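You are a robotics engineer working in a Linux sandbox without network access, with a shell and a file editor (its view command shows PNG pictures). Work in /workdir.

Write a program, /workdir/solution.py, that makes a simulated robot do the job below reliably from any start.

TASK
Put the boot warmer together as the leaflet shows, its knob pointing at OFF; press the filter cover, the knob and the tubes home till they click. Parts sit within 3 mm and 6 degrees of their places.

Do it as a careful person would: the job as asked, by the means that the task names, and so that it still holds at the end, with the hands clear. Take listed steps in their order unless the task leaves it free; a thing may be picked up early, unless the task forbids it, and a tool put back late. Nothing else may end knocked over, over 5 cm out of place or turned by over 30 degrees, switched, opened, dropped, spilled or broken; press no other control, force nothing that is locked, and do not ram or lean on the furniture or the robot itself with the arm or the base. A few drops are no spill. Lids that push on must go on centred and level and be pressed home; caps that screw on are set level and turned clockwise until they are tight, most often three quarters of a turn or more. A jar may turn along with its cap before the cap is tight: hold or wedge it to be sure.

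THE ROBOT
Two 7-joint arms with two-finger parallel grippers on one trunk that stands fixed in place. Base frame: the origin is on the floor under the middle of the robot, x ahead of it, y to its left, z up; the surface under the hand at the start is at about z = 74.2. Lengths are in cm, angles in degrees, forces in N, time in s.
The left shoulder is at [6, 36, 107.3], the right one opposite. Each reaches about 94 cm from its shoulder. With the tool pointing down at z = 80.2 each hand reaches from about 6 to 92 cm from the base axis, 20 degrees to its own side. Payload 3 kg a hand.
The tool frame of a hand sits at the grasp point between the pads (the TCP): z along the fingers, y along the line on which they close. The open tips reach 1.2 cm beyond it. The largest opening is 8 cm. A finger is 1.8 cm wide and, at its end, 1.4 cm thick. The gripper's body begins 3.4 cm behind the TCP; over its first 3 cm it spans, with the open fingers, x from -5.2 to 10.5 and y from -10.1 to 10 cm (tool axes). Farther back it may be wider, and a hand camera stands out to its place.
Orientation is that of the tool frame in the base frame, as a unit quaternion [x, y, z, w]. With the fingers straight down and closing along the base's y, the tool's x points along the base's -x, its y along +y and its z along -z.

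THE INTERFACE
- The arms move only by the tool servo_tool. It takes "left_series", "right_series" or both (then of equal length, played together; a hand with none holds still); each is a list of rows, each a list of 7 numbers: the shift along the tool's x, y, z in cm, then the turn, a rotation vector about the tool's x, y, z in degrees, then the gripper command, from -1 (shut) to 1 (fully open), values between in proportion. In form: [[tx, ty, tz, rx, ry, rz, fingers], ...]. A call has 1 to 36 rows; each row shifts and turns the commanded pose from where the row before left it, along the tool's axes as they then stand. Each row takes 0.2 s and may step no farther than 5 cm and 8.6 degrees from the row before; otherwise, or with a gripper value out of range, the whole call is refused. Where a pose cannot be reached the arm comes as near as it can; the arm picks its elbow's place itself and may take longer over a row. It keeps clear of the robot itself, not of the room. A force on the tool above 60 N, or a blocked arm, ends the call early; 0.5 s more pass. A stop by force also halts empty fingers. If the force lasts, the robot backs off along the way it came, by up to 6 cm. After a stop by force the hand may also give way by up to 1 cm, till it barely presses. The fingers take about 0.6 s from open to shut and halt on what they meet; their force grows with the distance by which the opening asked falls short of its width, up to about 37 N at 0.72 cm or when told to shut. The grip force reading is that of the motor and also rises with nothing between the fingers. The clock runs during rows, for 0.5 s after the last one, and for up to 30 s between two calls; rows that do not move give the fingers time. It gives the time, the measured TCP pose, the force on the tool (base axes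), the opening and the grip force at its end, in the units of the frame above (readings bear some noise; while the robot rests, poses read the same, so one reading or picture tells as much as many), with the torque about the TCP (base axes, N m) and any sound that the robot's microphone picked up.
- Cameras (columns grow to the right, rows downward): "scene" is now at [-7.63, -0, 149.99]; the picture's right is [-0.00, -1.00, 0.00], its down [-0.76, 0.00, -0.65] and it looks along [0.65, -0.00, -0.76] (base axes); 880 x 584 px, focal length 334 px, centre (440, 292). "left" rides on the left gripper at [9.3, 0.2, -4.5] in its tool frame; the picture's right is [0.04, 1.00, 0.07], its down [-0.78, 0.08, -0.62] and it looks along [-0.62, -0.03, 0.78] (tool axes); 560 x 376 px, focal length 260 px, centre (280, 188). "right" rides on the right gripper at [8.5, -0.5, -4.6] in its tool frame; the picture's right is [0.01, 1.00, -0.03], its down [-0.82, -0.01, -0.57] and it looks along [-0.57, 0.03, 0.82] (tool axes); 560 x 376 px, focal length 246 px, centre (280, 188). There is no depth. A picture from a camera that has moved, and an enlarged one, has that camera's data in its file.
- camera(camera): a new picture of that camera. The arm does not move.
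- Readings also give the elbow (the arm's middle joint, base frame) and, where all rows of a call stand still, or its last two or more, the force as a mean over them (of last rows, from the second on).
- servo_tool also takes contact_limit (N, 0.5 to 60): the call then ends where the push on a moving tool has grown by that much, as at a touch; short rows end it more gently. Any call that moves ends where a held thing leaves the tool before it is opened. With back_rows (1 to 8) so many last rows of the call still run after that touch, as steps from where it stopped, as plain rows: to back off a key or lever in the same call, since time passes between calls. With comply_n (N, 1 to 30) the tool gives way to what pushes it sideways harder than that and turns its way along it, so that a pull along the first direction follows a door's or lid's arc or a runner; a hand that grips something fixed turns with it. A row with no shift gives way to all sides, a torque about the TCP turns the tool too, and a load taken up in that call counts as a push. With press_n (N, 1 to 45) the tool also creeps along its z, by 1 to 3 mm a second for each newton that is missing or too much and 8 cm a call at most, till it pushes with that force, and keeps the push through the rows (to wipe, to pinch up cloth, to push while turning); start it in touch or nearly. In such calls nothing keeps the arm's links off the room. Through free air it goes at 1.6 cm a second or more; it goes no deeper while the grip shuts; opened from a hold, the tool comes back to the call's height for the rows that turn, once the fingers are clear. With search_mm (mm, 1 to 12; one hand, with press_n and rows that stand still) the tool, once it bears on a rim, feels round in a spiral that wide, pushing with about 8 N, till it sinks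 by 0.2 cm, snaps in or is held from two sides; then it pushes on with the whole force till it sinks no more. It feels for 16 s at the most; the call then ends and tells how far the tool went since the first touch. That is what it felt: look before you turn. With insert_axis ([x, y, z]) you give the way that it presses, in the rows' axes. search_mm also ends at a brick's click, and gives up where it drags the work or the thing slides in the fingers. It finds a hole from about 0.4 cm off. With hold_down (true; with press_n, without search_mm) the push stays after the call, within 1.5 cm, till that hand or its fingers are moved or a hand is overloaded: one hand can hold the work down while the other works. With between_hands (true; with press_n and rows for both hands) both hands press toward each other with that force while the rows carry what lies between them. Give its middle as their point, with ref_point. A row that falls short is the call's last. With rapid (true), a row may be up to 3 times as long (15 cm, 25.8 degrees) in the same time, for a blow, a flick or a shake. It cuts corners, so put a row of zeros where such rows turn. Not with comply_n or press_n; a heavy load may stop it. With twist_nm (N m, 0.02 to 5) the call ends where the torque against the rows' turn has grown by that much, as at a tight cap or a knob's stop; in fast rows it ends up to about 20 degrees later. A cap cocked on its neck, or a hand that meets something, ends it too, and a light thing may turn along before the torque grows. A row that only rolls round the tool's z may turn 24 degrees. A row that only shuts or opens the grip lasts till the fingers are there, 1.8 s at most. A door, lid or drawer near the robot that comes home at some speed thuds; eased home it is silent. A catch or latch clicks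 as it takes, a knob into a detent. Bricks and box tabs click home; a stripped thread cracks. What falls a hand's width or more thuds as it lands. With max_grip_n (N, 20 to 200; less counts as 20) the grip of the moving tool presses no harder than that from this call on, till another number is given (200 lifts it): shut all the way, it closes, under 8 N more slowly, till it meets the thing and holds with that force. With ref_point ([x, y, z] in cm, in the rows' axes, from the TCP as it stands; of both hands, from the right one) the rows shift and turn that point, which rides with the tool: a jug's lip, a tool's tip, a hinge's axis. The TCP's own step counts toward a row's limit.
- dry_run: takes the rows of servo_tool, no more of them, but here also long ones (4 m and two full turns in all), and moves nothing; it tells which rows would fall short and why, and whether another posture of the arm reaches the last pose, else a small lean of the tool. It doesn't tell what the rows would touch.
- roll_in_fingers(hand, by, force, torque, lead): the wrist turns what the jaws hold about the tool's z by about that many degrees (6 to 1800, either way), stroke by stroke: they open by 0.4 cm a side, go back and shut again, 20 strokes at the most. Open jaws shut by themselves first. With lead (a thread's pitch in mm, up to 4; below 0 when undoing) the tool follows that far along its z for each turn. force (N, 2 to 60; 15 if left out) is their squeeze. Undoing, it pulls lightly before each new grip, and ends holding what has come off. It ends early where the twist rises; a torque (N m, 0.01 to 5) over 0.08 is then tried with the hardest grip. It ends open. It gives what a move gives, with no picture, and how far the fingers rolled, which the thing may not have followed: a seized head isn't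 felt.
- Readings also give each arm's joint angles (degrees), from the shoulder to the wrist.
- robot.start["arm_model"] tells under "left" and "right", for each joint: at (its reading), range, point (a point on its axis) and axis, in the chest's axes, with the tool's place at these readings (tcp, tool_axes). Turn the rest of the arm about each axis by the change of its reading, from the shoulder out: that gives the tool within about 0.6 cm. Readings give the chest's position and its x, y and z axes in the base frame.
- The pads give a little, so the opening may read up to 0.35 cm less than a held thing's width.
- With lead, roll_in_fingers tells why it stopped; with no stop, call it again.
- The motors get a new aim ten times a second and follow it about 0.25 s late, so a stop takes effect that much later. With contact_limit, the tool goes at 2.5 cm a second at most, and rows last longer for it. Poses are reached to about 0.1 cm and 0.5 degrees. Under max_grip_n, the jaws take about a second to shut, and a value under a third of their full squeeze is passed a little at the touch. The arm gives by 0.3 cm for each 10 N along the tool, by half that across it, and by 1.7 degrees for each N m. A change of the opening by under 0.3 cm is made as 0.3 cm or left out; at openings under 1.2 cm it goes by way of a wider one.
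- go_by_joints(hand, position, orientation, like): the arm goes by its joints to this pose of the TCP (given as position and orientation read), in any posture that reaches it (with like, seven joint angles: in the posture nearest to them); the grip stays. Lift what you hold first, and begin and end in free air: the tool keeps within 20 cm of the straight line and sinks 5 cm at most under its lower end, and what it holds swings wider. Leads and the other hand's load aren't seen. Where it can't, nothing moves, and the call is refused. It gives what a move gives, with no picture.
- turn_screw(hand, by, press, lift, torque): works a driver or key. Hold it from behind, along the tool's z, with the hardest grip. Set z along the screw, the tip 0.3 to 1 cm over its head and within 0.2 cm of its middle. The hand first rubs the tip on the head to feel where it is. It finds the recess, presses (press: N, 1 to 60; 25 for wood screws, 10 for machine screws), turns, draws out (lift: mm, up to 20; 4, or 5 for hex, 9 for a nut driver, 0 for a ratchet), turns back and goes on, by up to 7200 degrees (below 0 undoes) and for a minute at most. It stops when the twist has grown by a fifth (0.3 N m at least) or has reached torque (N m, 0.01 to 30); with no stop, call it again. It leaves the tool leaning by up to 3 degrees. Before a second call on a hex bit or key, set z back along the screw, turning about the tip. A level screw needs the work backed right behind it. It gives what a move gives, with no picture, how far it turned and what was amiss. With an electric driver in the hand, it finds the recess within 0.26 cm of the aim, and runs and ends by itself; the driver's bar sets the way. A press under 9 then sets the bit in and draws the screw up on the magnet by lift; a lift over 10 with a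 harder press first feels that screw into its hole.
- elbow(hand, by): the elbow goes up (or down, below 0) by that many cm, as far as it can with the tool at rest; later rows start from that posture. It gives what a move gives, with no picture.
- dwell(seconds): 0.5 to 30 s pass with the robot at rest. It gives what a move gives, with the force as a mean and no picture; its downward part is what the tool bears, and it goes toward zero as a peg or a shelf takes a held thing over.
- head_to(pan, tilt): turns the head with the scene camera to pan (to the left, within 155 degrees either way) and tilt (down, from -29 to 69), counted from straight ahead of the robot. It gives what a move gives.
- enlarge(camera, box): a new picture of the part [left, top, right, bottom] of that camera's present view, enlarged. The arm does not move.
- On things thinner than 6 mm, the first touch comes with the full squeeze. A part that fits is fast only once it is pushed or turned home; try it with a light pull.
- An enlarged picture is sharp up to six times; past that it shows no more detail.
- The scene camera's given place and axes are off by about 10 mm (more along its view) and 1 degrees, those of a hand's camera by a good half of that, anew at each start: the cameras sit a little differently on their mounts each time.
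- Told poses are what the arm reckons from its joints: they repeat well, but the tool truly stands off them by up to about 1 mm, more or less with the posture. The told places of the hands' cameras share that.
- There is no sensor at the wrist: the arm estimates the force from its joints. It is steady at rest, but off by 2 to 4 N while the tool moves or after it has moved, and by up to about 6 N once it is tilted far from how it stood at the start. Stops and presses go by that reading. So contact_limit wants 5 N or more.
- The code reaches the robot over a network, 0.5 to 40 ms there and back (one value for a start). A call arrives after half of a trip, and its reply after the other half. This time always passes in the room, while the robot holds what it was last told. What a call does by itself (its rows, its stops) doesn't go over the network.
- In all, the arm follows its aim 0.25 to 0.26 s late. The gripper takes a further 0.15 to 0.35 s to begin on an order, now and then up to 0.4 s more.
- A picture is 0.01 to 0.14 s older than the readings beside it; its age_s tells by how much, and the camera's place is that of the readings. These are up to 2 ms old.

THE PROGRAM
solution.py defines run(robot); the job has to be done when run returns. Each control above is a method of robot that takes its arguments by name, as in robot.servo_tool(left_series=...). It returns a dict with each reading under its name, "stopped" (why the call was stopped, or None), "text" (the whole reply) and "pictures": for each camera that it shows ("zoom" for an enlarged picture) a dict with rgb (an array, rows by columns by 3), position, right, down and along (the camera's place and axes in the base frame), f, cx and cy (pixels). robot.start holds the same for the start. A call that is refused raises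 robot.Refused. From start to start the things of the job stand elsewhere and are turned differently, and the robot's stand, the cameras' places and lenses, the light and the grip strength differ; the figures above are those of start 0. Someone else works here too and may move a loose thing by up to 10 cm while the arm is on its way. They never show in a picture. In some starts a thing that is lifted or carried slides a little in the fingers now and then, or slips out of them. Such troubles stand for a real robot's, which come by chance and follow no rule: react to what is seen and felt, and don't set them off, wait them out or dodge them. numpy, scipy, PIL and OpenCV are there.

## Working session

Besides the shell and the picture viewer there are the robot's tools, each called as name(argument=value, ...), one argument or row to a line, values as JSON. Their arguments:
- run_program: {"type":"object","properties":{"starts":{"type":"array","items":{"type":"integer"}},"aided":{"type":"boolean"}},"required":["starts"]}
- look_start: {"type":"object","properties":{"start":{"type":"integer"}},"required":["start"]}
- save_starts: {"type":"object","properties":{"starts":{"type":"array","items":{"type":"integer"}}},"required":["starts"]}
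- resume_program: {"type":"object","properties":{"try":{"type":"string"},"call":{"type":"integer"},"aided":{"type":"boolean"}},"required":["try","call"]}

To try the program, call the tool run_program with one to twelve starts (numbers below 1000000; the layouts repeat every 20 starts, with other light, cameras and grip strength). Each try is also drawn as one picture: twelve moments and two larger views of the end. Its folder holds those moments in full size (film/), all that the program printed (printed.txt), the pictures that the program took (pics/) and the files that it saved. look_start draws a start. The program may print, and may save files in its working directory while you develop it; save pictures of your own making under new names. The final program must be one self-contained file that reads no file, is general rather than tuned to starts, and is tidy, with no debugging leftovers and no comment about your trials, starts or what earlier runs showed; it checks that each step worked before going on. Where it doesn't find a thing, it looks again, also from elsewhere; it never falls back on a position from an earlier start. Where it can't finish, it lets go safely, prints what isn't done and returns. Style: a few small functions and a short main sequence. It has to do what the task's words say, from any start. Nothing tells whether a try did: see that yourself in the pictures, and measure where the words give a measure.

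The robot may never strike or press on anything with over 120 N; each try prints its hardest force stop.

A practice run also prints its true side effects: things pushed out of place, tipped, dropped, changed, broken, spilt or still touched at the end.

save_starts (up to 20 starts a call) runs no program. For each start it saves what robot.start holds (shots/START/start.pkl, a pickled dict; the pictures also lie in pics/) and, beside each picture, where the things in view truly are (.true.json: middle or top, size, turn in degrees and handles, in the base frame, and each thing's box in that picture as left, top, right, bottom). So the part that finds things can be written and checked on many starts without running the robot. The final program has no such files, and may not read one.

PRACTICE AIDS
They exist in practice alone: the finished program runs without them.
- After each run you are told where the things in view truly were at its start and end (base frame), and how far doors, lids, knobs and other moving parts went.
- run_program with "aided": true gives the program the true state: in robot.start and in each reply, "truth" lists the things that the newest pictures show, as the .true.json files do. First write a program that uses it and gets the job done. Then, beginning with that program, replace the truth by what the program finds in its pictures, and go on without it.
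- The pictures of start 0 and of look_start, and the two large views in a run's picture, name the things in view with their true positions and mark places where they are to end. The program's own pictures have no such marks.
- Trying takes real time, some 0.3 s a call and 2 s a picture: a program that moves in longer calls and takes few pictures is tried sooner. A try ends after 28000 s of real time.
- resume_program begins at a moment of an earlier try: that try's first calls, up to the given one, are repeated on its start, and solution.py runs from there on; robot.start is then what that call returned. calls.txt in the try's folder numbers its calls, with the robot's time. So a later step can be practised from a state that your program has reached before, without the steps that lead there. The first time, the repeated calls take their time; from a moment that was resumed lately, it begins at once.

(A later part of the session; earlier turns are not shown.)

View /tmp/v.png

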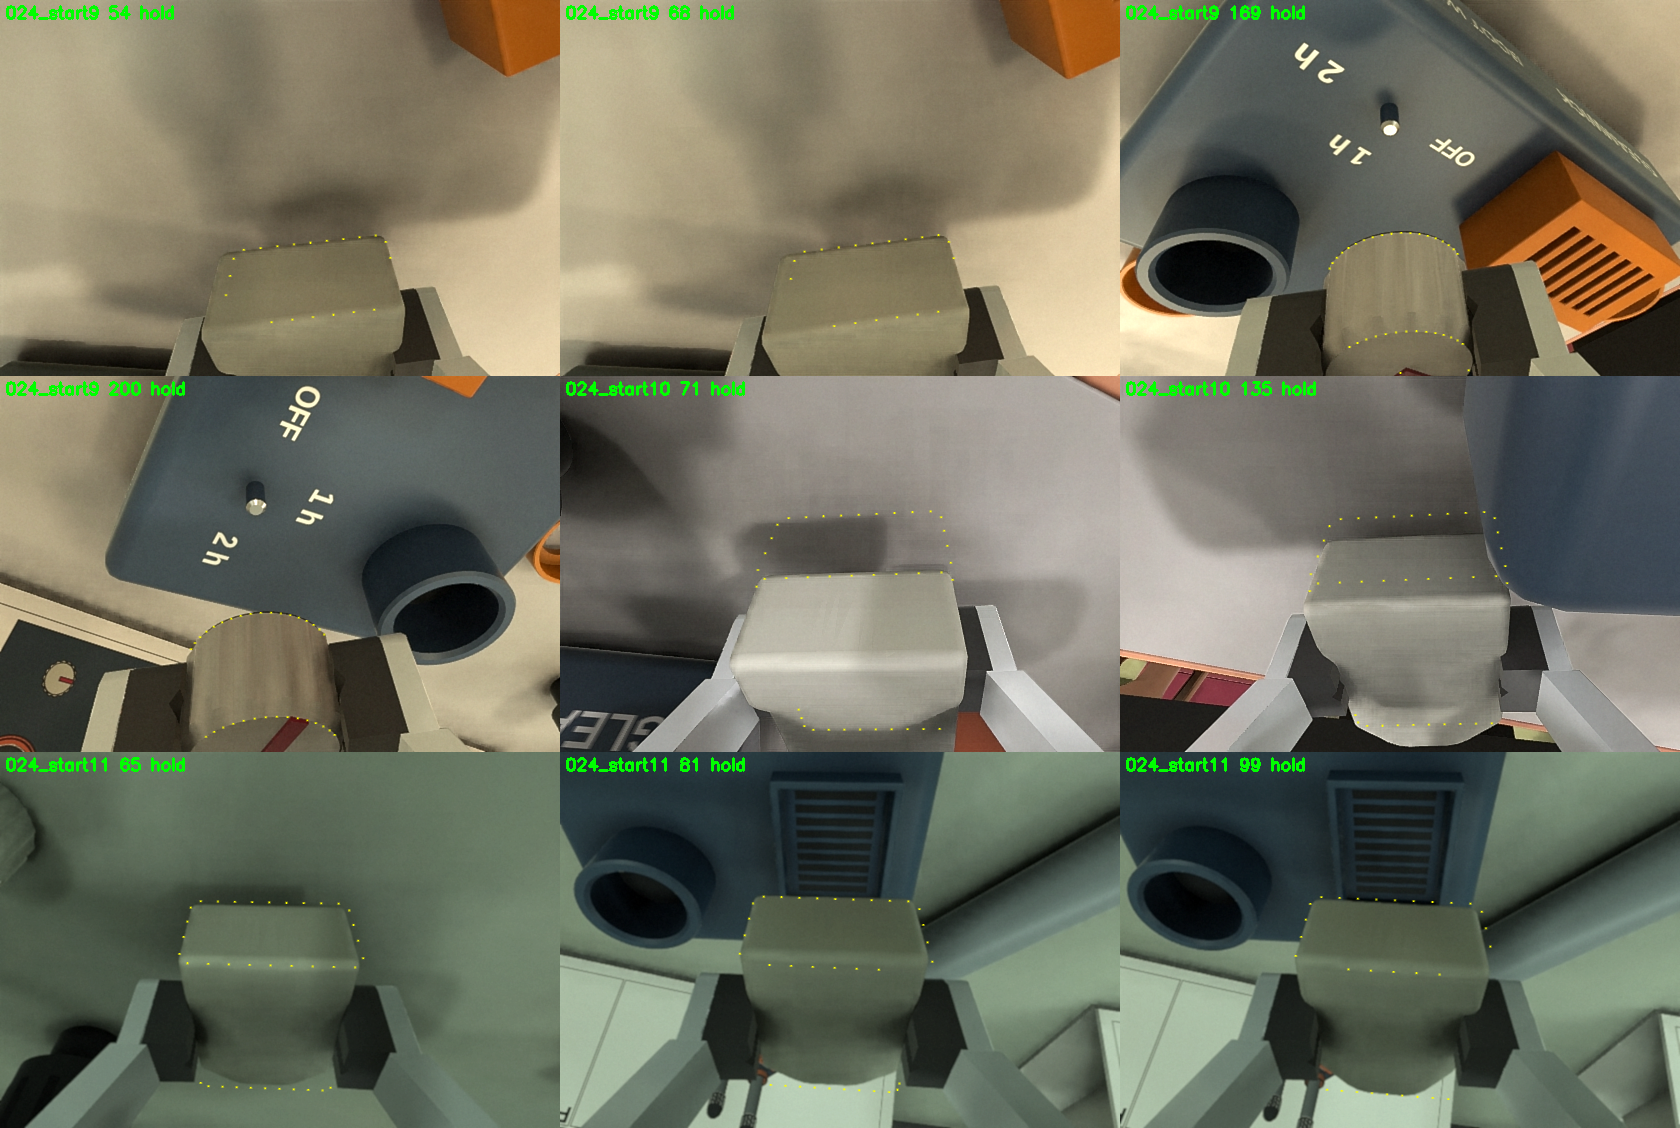

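```bash
cd /workdir/dev && sed -n '/^\[22[6-9]\]/,/^\[330\]/p' ../runs/024_start9/my.txt | cut -c1-140 | head -42; grep "^\[3\(1[6-9]\|2[01]\)" ../runs/024_start9/mycalls.txt | cut -c1-150; grep look_round ../runs/024_start7/my.txt | head -4; python3 lg.py 024_start7:43,93
```

```text
[226] PICK knob right cost 3.7 lean 0 [ 62.48 -12.61  80.05] to seat
[228]  close s0.89 moved [ 0.02  0.02 -0.  ] err [0.1  0.01 0.15] tilt 0.7/0 yaw 0.2
[234]  hold s0.89 w 2.67 slid [ 0.05 -0.08  0.01] [-0.1   0.    4.38] err [-0.04 -0.03  0.11] tilt 0.2/1 yaw -3.9
[234]  seat s0.85 (array([ 0.13,  0.  , -0.  ]), array([ 0.04, -0.06,  0.25]))
[237] ! servo_tool r {'press_n': 10, 'search_mm': 4} ht hand): it sank and bears again, or is held from two sides ['heard: snap'] pos [62.46
[238]  lowered [-0.11 -0.1   0.13]
[243]  seat s0.87 (array([ 0.13,  0.03, -0.01]), array([ 0.04, -0.05,  0.06]))
[243]  inspect s0.87 clicked True err [-0.12 -0.01  0.02] tilt 0.0/0 yaw -4.0
[245] PICK tube right cost 7.7 lean 45 [49.21 22.57 75.71] to seat
[249]  close s0.61 moved [0.23 0.23 0.  ] err [-0.06  0.1   0.11] tilt 90.0/90
[255]  hold s0.90 w 3.5 slid [-0.09 -0.04  0.01] [-0.04 -0.02  0.14] err [0.02 0.08 0.03] tilt 179.6/180
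[256]  seat s0.71 (array([ 0.02,  0.01, -0.  ]), array([-0.01, -0.02,  0.13]))
[259]  lowered [ 0.1  -0.02  0.16]
[265] ! servo_tool r {'press_n': 30}  ['heard: snap'] pos [62.83, -4.91, 95.06] F [-6.1, 0.1, 29.5] w 2.02
[269]  seat s0.85 (array([0.12, 0.01, 0.07]), array([0.1 , 0.03, 0.1 ]))
[269]  inspect s0.85 clicked True err [-0.13 -0.07  0.03] tilt 0.0/180
[272] PICK tube right cost 8.6 lean 45 [ 44.65 -27.93  75.71] to seat
[275]  close s0.76 moved [ 0.   -0.04  0.  ] err [-0.05 -0.07  0.11] tilt 90.0/90
[281]  hold s0.89 w 3.5 slid [-0.1  -0.03  0.04] [-0.03  0.05  0.12] err [0.04 0.04 0.04] tilt 0.3/180
[282]  seat s0.66 (array([ 0.02, -0.  , -0.  ]), array([-0.02,  0.01,  0.1 ]))
[285]  lowered [ 0.12 -0.01  0.18]
[291] ! servo_tool r {'press_n': 30}  ['heard: snap'] pos [50.7, -6.24, 95.06] F [-4.9, 0.7, 28.8] w 2.05
[295]  seat s0.84 (array([0.05, 0.03, 0.06]), array([ 0.  , -0.06, -0.  ]))
[295]  inspect s0.91 clicked True err [-0.06 -0.05  0.03] tilt 0.0/180
[297] PICK cup left cost 1.7 lean 0 [59.83  5.51 74.77] to seat
[299]  close s0.90 moved [ 0.01 -0.04  0.  ] err [-0.06 -0.13  0.07] tilt 0.0/0
[305]  hold s0.83 w 5.51 slid [-0.09 -0.05  0.03] [-0.   -0.18  0.  ] err [-0.13 -0.15  0.07] tilt 0.2/0
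[305]  seat s0.85 (array([-0.06, -0.02, -0.02]), array([ 0.02, -0.  ,  0.02]))
[307]  lowered [-0.04  0.03 -0.03]
[311]  seat s0.79 (array([-0.09, -0.04,  0.  ]), array([-0.  , -0.01,  0.02]))
[311]  inspect s0.95  True err [-0.06 -0.05  0.03] tilt 0.0/0
[313] PICK cup left cost 2.5 lean 0 [ 38.12 -10.64  74.77] to seat
[316]  close s0.92 moved [-0.11  0.05  0.  ] err [-0.09 -0.09  0.07] tilt 0.0/0
[321] Setback: the fingers missed the cup.
[325] PICK cup left cost 2.8 lean 0 [41.52 -3.53 74.77] to seat
[327]  close s0.91 moved [-0.05 -0.01  0.  ] err [-0.03 -0.14  0.07] tilt 0.0/0
[333]  hold s0.77 w 5.63 slid [-0.1  -0.06  0.03] [ 0.02 -0.05  0.  ] err [ 0.   -0.22  0.04] tilt 0.5/0
[333]  seat s0.83 (array([ 0.01, -0.07, -0.01]), array([ 0.02,  0.01, -0.01]))
[335]  lowered [ 0.01 -0.01  0.02]
[339]  seat s0.73 (array([ 0.05, -0.11,  0.01]), array([ 0.03, -0.02, -0.12]))
[339]  inspect s0.88  True err [-0.03 -0.07  0.03] tilt 0.0/0
[341] PICK nozzle left cost 0.0 lean 0 [70.3  18.36 77.5 ] to seat
[316] t=None enlarge left
[317] t=752.2 servo_tool l {}  [] pos [38.09, -10.59, 81.02] F [-2.3, -2.0, -0.3] w 7.41
[318] t=755.1 servo_tool l {'contact_limit': 8}  [] pos [38.08, -10.6, 75.43] F [-1.2, -2.8, -1.5] w 7.41
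[319] t=760.9 servo_tool l {}  [] pos [38.08, -10.6, 75.44] F [-1.1, -2.8, -1.5] w 0.0
[320] t=762.4 servo_tool l {}  [] pos [38.08, -10.6, 75.44] F [-1.1, -2.9, -1.5] w 7.29
[321] t=763.9 servo_tool l {}  [] pos [37.94, -10.56, 81.99] F [-0.8, -0.7, -1.4] w 7.29
[34] look_round missing [] bad [] clutter 6
[42] look_round missing [] bad [] clutter 6
[43] look_round missing [] bad [] clutter 6
```

View /tmp/v.png

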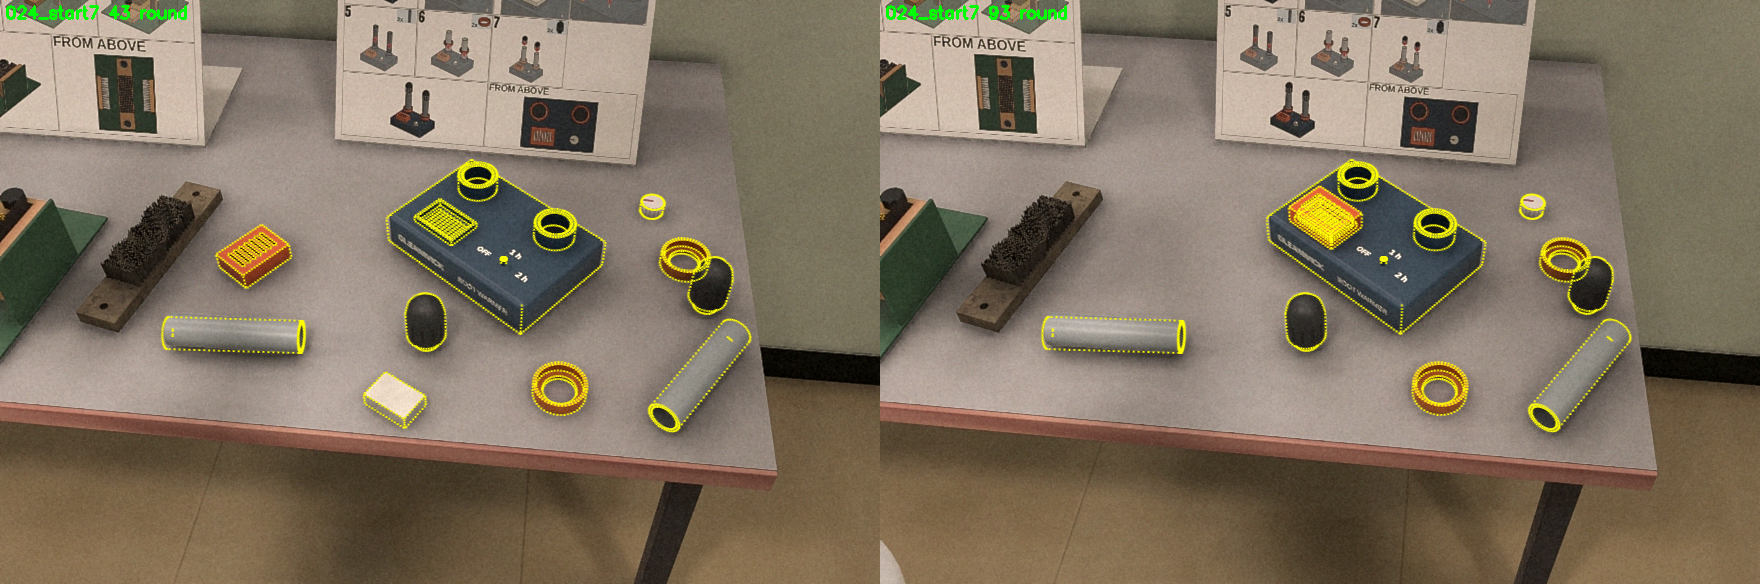

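```bash
cd /workdir && wc -l src/*.py && cat src/a_geom.py src/b_shapes.py src/c_kit.py src/d_view.py
```

```text
   92 src/a_geom.py
   90 src/b_shapes.py
   89 src/c_kit.py
  152 src/d_view.py
  187 src/e_find.py
   92 src/f_kin.py
  142 src/g_robot.py
  154 src/h_bench.py
  178 src/i_plan.py
  180 src/j_survey.py
  228 src/k_act.py
  109 src/l_way.py
   52 src/m_main.py
 1745 total
"""Assemble the boot warmer: felt, cover, knob (at OFF), tubes, drip cups, nozzles.

Things are found by matching the edges and colours of simple shape models to the pictures. The
cameras are calibrated on the base, moves are checked against a model of the arms and of what stands
on the table, and every part is measured in the hand before it goes in and in its seat afterwards.
Lengths are in cm, angles in degrees, poses are 4 x 4 matrices in the robot's base frame.
"""
import copy
import itertools
import re
from collections import namedtuple

import cv2
import numpy as np
from scipy.spatial.transform import Rotation

HANDS = ("left", "right")
UP = np.array([0.0, 0.0, 1.0])


# ---------------------------------------------------------------- poses

def shift(x=0.0, y=0.0, z=0.0):
    pose = np.eye(4)
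    pose[:3, 3] = x, y, z
    return pose


def turn(x=0.0, y=0.0, z=0.0):
    """The turn by this rotation vector."""
    pose = np.eye(4)
    pose[:3, :3] = cv2.Rodrigues(np.radians([x, y, z]))[0]
    return pose


def inverse(pose):
    return np.linalg.inv(pose)


def apply(pose, points):
    return np.asarray(points) @ pose[:3, :3].T + pose[:3, 3]


def place_of(pose):
    return pose[:3, 3]


def yaw_of(pose):
    return np.degrees(np.arctan2(pose[1, 0], pose[0, 0]))


def tilt_of(pose):
    return np.degrees(np.arccos(np.clip(pose[2, 2], -1, 1)))


def turn_between(a, b):
    """The rotation vector, in a's axes, that takes a to b."""
    return Rotation.from_matrix(a[:3, :3].T @ b[:3, :3]).as_rotvec(degrees=True)


def norm(vectors):
    return np.linalg.norm(vectors, axis=-1)


def unit(vectors):
    return vectors / np.maximum(norm(vectors), 1e-9)[..., None]


def distance(a, b):
    return norm(place_of(a) - place_of(b))


def wrap(angle, period=360):
    return (angle + period / 2) % period - period / 2


def raised(pose, height):
    return shift(z=height) @ pose


def pointing_down(yaw, pitch=0):
    """An attitude of the tool. At yaw 0 its camera is on the robot's side; a pitch above 0 lifts the camera."""
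    return turn(z=yaw) @ turn(y=180 + pitch)


def nudged(pose, change):
    """The pose shifted by change[:3] and turned about its own origin by change[3:6], in base axes."""
    moved = turn(*change[3:6]) @ pose
    moved[:3, 3] = place_of(pose) + change[:3]
    return moved


# ---------------------------------------------------------------- shapes

def subdivided(points, scale=1.0, step=0.5):
    """The polyline with extra points, so that no piece is longer than step."""
    points = np.array(points, float)
    pieces = [np.linspace(a, b, int(norm((b - a) * scale) / step) + 1, endpoint=False)
              for a, b in zip(points, points[1:])]
    return np.vstack(pieces + [points[-1]])


class Solid:
    """A profile of (offset, height) points swept round an axis, or round a rectangle of half sizes `half`."""

    CELL = 0.025

    def __init__(self, profile, half=(0, 0), at=(0, 0)):
        self.profile, self.half, self.at = np.array(profile, float), np.array(half, float), np.array(at, float)
        cells = self.cells(self.profile[:, 0], self.profile[:, 1])
        section = np.zeros(cells.max(axis=0)[::-1] + 3, np.uint8)
        self.section = cv2.erode(cv2.fillPoly(section, [cells], 1), np.ones((5, 5))) > 0

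    def cells(self, offset, height):
        return np.stack([(offset + self.half.min()) / self.CELL, height / self.CELL + 2], -1).astype(np.int32)

    def contains(self, points):
        x, y = np.abs(points[..., 0] - self.at[0]), np.abs(points[..., 1] - self.at[1])
        offset = np.maximum(x - self.half[0], y - self.half[1]) if self.half.any() else np.hypot(x, y)
        cells = np.clip(self.cells(offset, points[..., 2]), 0, np.array(self.section.shape[::-1]) - 1)
        return self.section[cells[..., 1], cells[..., 0]]

    def edges(self):
        """For each edge of the mesh: its middle, its run and the normals of the faces beside it."""
        if self.half.any():
            corners = [(1, -1), (1, 1), (-1, 1), (-1, -1), (1, -1)]
            ring = subdivided(corners, self.half, 0.35)[:-1]
        else:
            angles = np.radians(np.arange(0, 360, 7.5))
            ring = np.c_[np.cos(angles), np.sin(angles)]
        profile = subdivided(self.profile)
        flat = self.at + ring[:, None] * (self.half + profile[:, :1])
        here = np.dstack([flat, np.broadcast_to(profile[:, 1], flat.shape[:2])])
        beside = np.roll(here, -1, axis=0)
        normals = unit(np.cross(beside[:, 1:] - here[:, :-1], here[:, 1:] - beside[:, :-1]))
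        level = [(here + beside)[:, 1:-1] / 2, (beside - here)[:, 1:-1], normals[:, :-1], normals[:, 1:]]
        rising = [(here[:, 1:] + here[:, :-1]) / 2, np.diff(here, axis=1), normals, np.roll(normals, 1, axis=0)]
        return np.concatenate([np.stack(group, 2).reshape(-1, 4, 3) for group in (level, rising)])


def block(half, height):
    return Solid([(-min(half), 0), (0, 0), (0, height), (-min(half), height)], half)


def stripe(half, at, height):
    return Solid([(0, height - 0.01), (0, height), (-min(half), height)], half, at)


class Shape:
    """A thing made of solids. Its origin is its middle, and `scale` turns the solids' lengths into cm."""

    def __init__(self, solids, scale):
        self.bodies = [solid for solid in solids if solid.section.any()]
        self.round = not solids[0].half.any()
        edges = np.concatenate([solid.edges() for solid in solids])
        self.size = np.ptp(edges[:, 0], axis=0) * scale
        self.scale, self.middle = scale, UP * self.size / 2
        edges[:, :2] *= scale
        edges[:, 0] -= self.middle
        bend = np.sum(edges[:, 2] * edges[:, 3], axis=1)
        real = (bend < 0.9999) & (norm(edges[:, 1]) > 0.02)
        self.edges, self.sharp = edges[real], bend[real] < 0.75
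        cloud = np.random.default_rng(0).uniform(-0.5, 0.5, (1000, 3)) * self.size
        self.inner_points = cloud[self.contains(cloud)][:40]
        self.corners = self.edges[:, 0]

    def contains(self, points):
        return np.any([solid.contains((points + self.middle) / self.scale) for solid in self.bodies], axis=0)

    def hides(self, points, eye, depth):
        """Which points have the shape between them and the eye, within `depth` of them."""
        steps = np.geomspace(0.6, depth, 36) - 0.5
        return self.contains(points[:, None] + unit(eye - points)[:, None] * steps[:, None]).any(axis=1)

    def outline(self, eye):
        """Middles and runs of the creases and silhouette edges that show from the eye."""
        front = np.einsum("nkd,nd->nk", self.edges[:, 2:], eye - self.edges[:, 0]) > 0
        edges = self.edges[np.where(self.sharp, front.any(axis=1), front[:, 0] != front[:, 1])]
        edges = edges[~self.hides(edges[:, 0], eye, norm(self.size))]
        return edges[:, 0], edges[:, 1]


# ---------------------------------------------------------------- the kit

DECK, FRAME_TOP, SOCKET_TOP, TUBE_LENGTH = 4.5, 5.17, 6.4, 13.0
FRAME, SPINDLE, SOCKETS = (-3.92, -3.29), (4.33, -3.44), [(-5.375, 3.135), (5.375, 3.135)]
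USUAL_SCALE, ROUGH_TABLE_HEIGHT = 1.15, 74.2


def arc(centre, radii, start, stop, points=5):
    angles = np.radians(np.linspace(start, stop, points))
    return list(np.add(centre, np.c_[np.cos(angles), np.sin(angles)] * radii))


def rings(*corners):
    """A closed profile through these corners."""
    start = np.mean([corners[0], corners[-1]], axis=0)
    return [start, *corners, start]


SOLIDS = {
    "base": [
        Solid([(-6.5, 0), *arc((-0.78, 0.8), 0.78, -90, 0), *arc((-0.74, DECK - 0.74), 0.74, 0, 90), (-6.5, DECK)],
              half=(9.5, 6.5)),
        *[Solid(rings((2.08, DECK), (2.08, 6.32), (2, SOCKET_TOP), (1.72, SOCKET_TOP), (1.58, 6.26), (1.58, DECK)),
                at=socket) for socket in SOCKETS],
        Solid(rings((0, DECK), (0, FRAME_TOP), (-0.21, FRAME_TOP), (-0.21, DECK)), half=(2.66, 1.87), at=FRAME),
        *[stripe((0.155, 1.25), np.add(FRAME, (0.482 * k, 0)), DECK + 0.02) for k in range(-4, 5)],
        Solid([(0.25, DECK), (0.25, 5.3), (0, 5.37)], at=SPINDLE)],
    "felt": [block((2.35, 1.57), 1.55)],
    "cover": [Solid([(-2.245, 1.63), (-0.31, 1.63), (-0.31, 0), (0, 0), (0, 1.96), (-2.245, 1.96)], half=(3.03, 2.245)),
              *[stripe((0.168, 1.31), (0.69 * k, 0), 1.97) for k in range(-3, 4)]],
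    "knob": [Solid([(0, 0), (1.26, 0), (1.26, 1.3), (1.13, 1.5), (0, 1.5)]), stripe((0.565, 0.14), (-0.565, 0), 1.53)],
    "tube": [Solid(rings((1.558, 0), (1.558, TUBE_LENGTH), (1.3, TUBE_LENGTH), (1.3, 0)))],
    "cup": [Solid(rings((2.51, 0), (2.51, 1.46), (2.27, 1.46), (2.27, 0.47), (1.61, 0.47), (1.61, 0)))],
    "nozzle": [Solid([(0, 0), (1.08, 0), (1.21, 0.12), (1.22, 1.3), (1.89, 1.3), (1.89, 4.25), (1.64, 5.33),
                      (1.0, 6.08), (0, 6.3)])],
}

# Ranges of lightness and of warmth (red over blue), as logarithms of their ratio to the table's.
COLOURS = {
    "base": ((-1.5, -0.1), (-0.9, -0.2)), "felt": ((-0.45, 1.0), (-0.12, 0.15)), "cover": ((-1.3, 0.5), (0.4, 3.0)),
    "knob": ((-0.45, 1.0), (-0.15, 0.2)), "tube": ((-0.7, 0.6), (-0.3, 0.07)), "cup": ((-1.3, 0.5), (0.4, 3.0)),
    "nozzle": ((-2.2, -0.4), (-0.25, 0.1)),
}

# How a part usually rests, and how else it may: its turn, and the yaw after which it looks the same.
RESTS = {"base": [(turn(), 360)], "felt": [(turn(), 180)], "cover": [(turn(), 180)], "knob": [(turn(), 0)],
         "tube": [(turn(x=90), 180), (turn(), 0)], "cup": [(turn(), 0)], "nozzle": [(turn(), 0)]}
ODD_RESTS = {"felt": [(turn(x=90), 180), (turn(y=90), 180)],
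             "cover": [(turn(x=90), 360), (turn(y=90), 360), (turn(x=180), 180)],
             "knob": [(turn(x=90), 360), (turn(x=180), 0)], "tube": [],
             "cup": [(turn(x=90), 360), (turn(x=180), 0)], "nozzle": [(turn(x=90), 360)]}

# The leaflet's steps. `spot` and `floor` tell where on the base the part's underside ends up,
# `rim` is the height at which it meets the seat's edge if it comes down off centre.
Seat = namedtuple("Seat", "name spot floor rim")
TUBE_TOP = DECK + TUBE_LENGTH
SEATS = [Seat("felt", FRAME, DECK, FRAME_TOP), Seat("cover", FRAME, DECK, FRAME_TOP), Seat("knob", SPINDLE, DECK, 5.36),
         *[Seat("tube", socket, DECK, SOCKET_TOP) for socket in SOCKETS],
         *[Seat("cup", socket, SOCKET_TOP, TUBE_TOP) for socket in SOCKETS],
         *[Seat("nozzle", socket, TUBE_TOP - 1.3, TUBE_TOP) for socket in SOCKETS]]
# The parts that click home, each with the opening at which the fingertips bear on its top.
CLICKING = {"cover": 2.4, "knob": 1.3, "tube": 2.0}


class Kind(Shape):
    """One sort of part of the kit."""

    def __init__(self, name, scale):
        super().__init__(SOLIDS[name], scale)
        self.name = name

    def half_extent(self, direction):
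        """How far the part reaches from its middle in this direction of its own axes."""
        x, y, z = np.abs(direction) * self.size / 2
        return (np.hypot(x, y) if self.round else x + y) + z

    def resting(self, attitude, spot):
        """The pose in which the part, turned like this, rests on this point of the table."""
        pose = attitude.copy()
        pose[:3, 3] = spot + UP * self.half_extent(attitude[2, :3])
        return pose

    def symmetries(self):
        """The turns after which the part fits its seat just as well."""
        step = {"felt": 180, "cover": 180, "knob": 360}.get(self.name, 15)
        flips = (0, 180) if self.name in ("felt", "tube") else (0,)
        return np.array([turn(z=yaw) @ turn(x=flip) for yaw in range(0, 360, step) for flip in flips])


# ---------------------------------------------------------------- pictures

def camera_pose(picture):
    pose = shift(*picture["position"])
    pose[:3, :3] = Rotation.from_matrix(np.c_[picture["right"], picture["down"], picture["along"]]).as_matrix()
    return pose


def blurred(layer, width):
    return cv2.GaussianBlur(layer, (0, 0), width)


def edge_energy(tones):
    """Per pixel: the squared gradient as a vector of doubled angle, and its length."""
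    dx, dy = (cv2.Sobel(tones, -1, *order, scale=1 / 8) for order in ((1, 0), (0, 1)))
    return np.dstack([(dx * dx - dy * dy).sum(axis=2), (2 * dx * dy).sum(axis=2), (dx * dx + dy * dy).sum(axis=2)])


def crisp_edges(rgb):
    """The layer of edge normals as doubled angles: of length 1 on a sharp edge, 0 on soft shadows and plain faces."""
    fine, coarse = (edge_energy(blurred(np.log(rgb + np.float32(40)), width)) for width in (1, 3))
    excess = np.maximum(np.sqrt(fine[..., 2:]) - np.sqrt(coarse[..., 2:]), 0) ** 2
    return unit(fine[..., :2]) * excess / (excess + 0.015 ** 2)


def doubled(normals):
    x, y = normals[..., 0], normals[..., 1]
    return np.stack([x * x - y * y, 2 * x * y], -1)


class View:
    """A picture with its camera, whose told pose is put right by `correction`."""

    def __init__(self, picture, correction=np.eye(4), table_tone=0):
        self.pose = camera_pose(picture) @ correction
        self.focal = picture["f"]
        self.centre = np.array([picture["cx"], picture["cy"]]) - 0.5
        self.size = np.array(picture["rgb"].shape[1::-1])
        self.colours = blurred(picture["rgb"].astype(np.float32), 0.9) + 15
        self.tones = np.log(self.colours) - np.float32(table_tone)
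        self.lightness, self.warmth = self.tones.mean(axis=2), self.tones[..., 0] - self.tones[..., 2]
        self.crisp = crisp_edges(picture["rgb"])
        self.open = np.pad(np.ones(self.size[::-1] - 6, np.float32), 3)

    def at(self, pose):
        view = copy.copy(self)
        view.pose = pose
        return view

    def depth(self, points):
        return np.maximum((points - place_of(self.pose)) @ self.pose[:3, 2], 0.1)

    def project(self, points):
        across = (points - place_of(self.pose)) @ self.pose[:3, :2]
        return self.centre + self.focal * across / self.depth(points)[..., None]

    def shows(self, points):
        return self.sample(self.project(points), self.open) > 0.5

    def sample(self, pixels, layer):
        if not pixels.size:
            return np.zeros(pixels.shape[:-1] + layer.shape[2:])
        grid = pixels.reshape(len(pixels), -1, 2).astype(np.float32)
        values = cv2.remap(layer, grid, None, cv2.INTER_LINEAR, borderMode=cv2.BORDER_REPLICATE)
        return values.reshape(pixels.shape[:-1] + layer.shape[2:])

    def tone_at(self, points):
        """The usual logarithmic colour at those of these points that show."""
        return np.median(self.sample(self.project(points[self.shows(points)]), np.log(self.colours)), axis=0)

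    def past(self, bodies):
        """The view without what these convex bodies, each given by its corners, cover."""
        view = copy.copy(self)
        view.open = self.open.copy()
        for corners in bodies:
            if self.depth(corners).max() > 1:
                hull = cv2.convexHull(np.clip(self.project(corners), -3e4, 3e4).astype(np.int32))
                cv2.polylines(cv2.fillConvexPoly(view.open, hull, 0), [hull], True, 0, 5)
        return view

    def coloured(self, lightness, warmth):
        """The layer that is 1 where lightness and warmth lie in these ranges."""
        return (cv2.inRange(self.lightness, *lightness) & cv2.inRange(self.warmth, *warmth) > 0).astype(np.float32)

    def grain(self, blur):
        """A layer like that of the crisp edges, but smeared out by so many pixels."""
        energy = blurred(edge_energy(blurred(self.tones, blur / 2)), blur) * blur ** 2
        return energy[..., :2] * self.open[..., None] / (energy[..., 2:] + 0.05 ** 2)


def sized(pose, scale):
    return pose @ np.diag([scale, scale, scale, 1.0])


def visible_edges(shape, pose, view):
    """The shape's edge points that the view shows, with their normals and lengths in the picture."""
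    points, runs = shape.outline(apply(inverse(pose), place_of(view.pose)))
    along = view.project(apply(pose, points + runs / 2)) - view.project(apply(pose, points - runs / 2))
    keep = view.shows(apply(pose, points))
    return points[keep], unit(along[keep, ::-1] * [1, -1]), norm(along[keep])


def match_edges(shape, pose, view, reach):
    """Pair the shape's edge points with the picture's edges within `reach` cm of them."""
    points, normals, lengths = visible_edges(shape, pose, view)
    if not len(points):
        return points, normals, normals, lengths
    pixels = view.project(apply(pose, points))
    per_cm = view.focal / view.depth(apply(pose, points))
    steps = np.linspace(-1, 1, 25)
    spans = np.maximum(reach * per_cm, 2.5)[:, None] * normals
    sideways = normals[:, ::-1] * [1, -1] * np.clip(lengths / 3, 1, 3)[:, None]
    grid = (pixels[:, None, None] + steps[:, None, None] * spans[:, None, None]
            + np.array([[-1], [0], [1]]) * sideways[:, None, None])
    gap = (normals * np.maximum(norm(spans) / 12, 1)[:, None])[:, None, None]
    outer, inner = (view.sample(grid + way, view.colours).mean(axis=2) for way in (gap, -gap))
    rise, contrast = norm(outer - inner), norm(np.log(outer / inner))[:, 1:-1]
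    before, middle, after = rise[:, :-2], rise[:, 1:-1], rise[:, 2:]
    merit = ((middle >= before) & (middle > after)) * contrast / (contrast + 0.15) * np.exp(-1.5 * steps[1:-1] ** 2)
    best = np.arange(len(points)), merit.argmax(axis=1)
    vertex = (before - after)[best] / np.minimum(2 * (before + after - 2 * middle)[best], -1e-6)
    found = pixels + (steps[1:-1][best[1]] + np.clip(vertex, -1, 1) / 12)[:, None] * spans
    trust = (merit[best] > 0) * np.clip((contrast[best] - 0.02) / 0.1, 0, 1) * lengths / per_cm
    return points, found, normals / per_cm[:, None], trust


def improved(x, model, matches, spread, tolerance):
    """The model's parameters after one robust step toward these matches."""
    def misses(x):
        return np.concatenate([np.sum((view.project(apply(pose, points)) - found) * normals, axis=1)
                               for (_, pose, view), (points, found, normals, _) in zip(model(x), matches)])

    free = np.flatnonzero(spread)
    changes, trust, miss = np.diag(spread)[free], np.concatenate([match[3] for match in matches]), misses(x)
    slopes = np.stack([(misses(x + 1e-3 * change) - miss) / 1e-3 for change in changes], 1)
    step = np.zeros(len(free))
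    for _ in range(5):
        weights = trust / (tolerance ** 2 + (miss + slopes @ step) ** 2)
        step = -np.linalg.solve(slopes.T * weights @ slopes + np.eye(len(free)),
                                slopes.T @ (weights * miss) + x[free] / np.take(spread, free))
    return x + step @ changes


def fit_edges(model, spread, reaches):
    """The parameters, expected within `spread` of zero, for which the (shape, pose, view) triples
    that model(parameters) lists lie best on the pictures' edges."""
    x = np.zeros(len(spread))
    for reach in reaches:
        x = improved(x, model, [match_edges(*triple, reach) for triple in model(x)], spread, 0.3 * reach)
    return x
```

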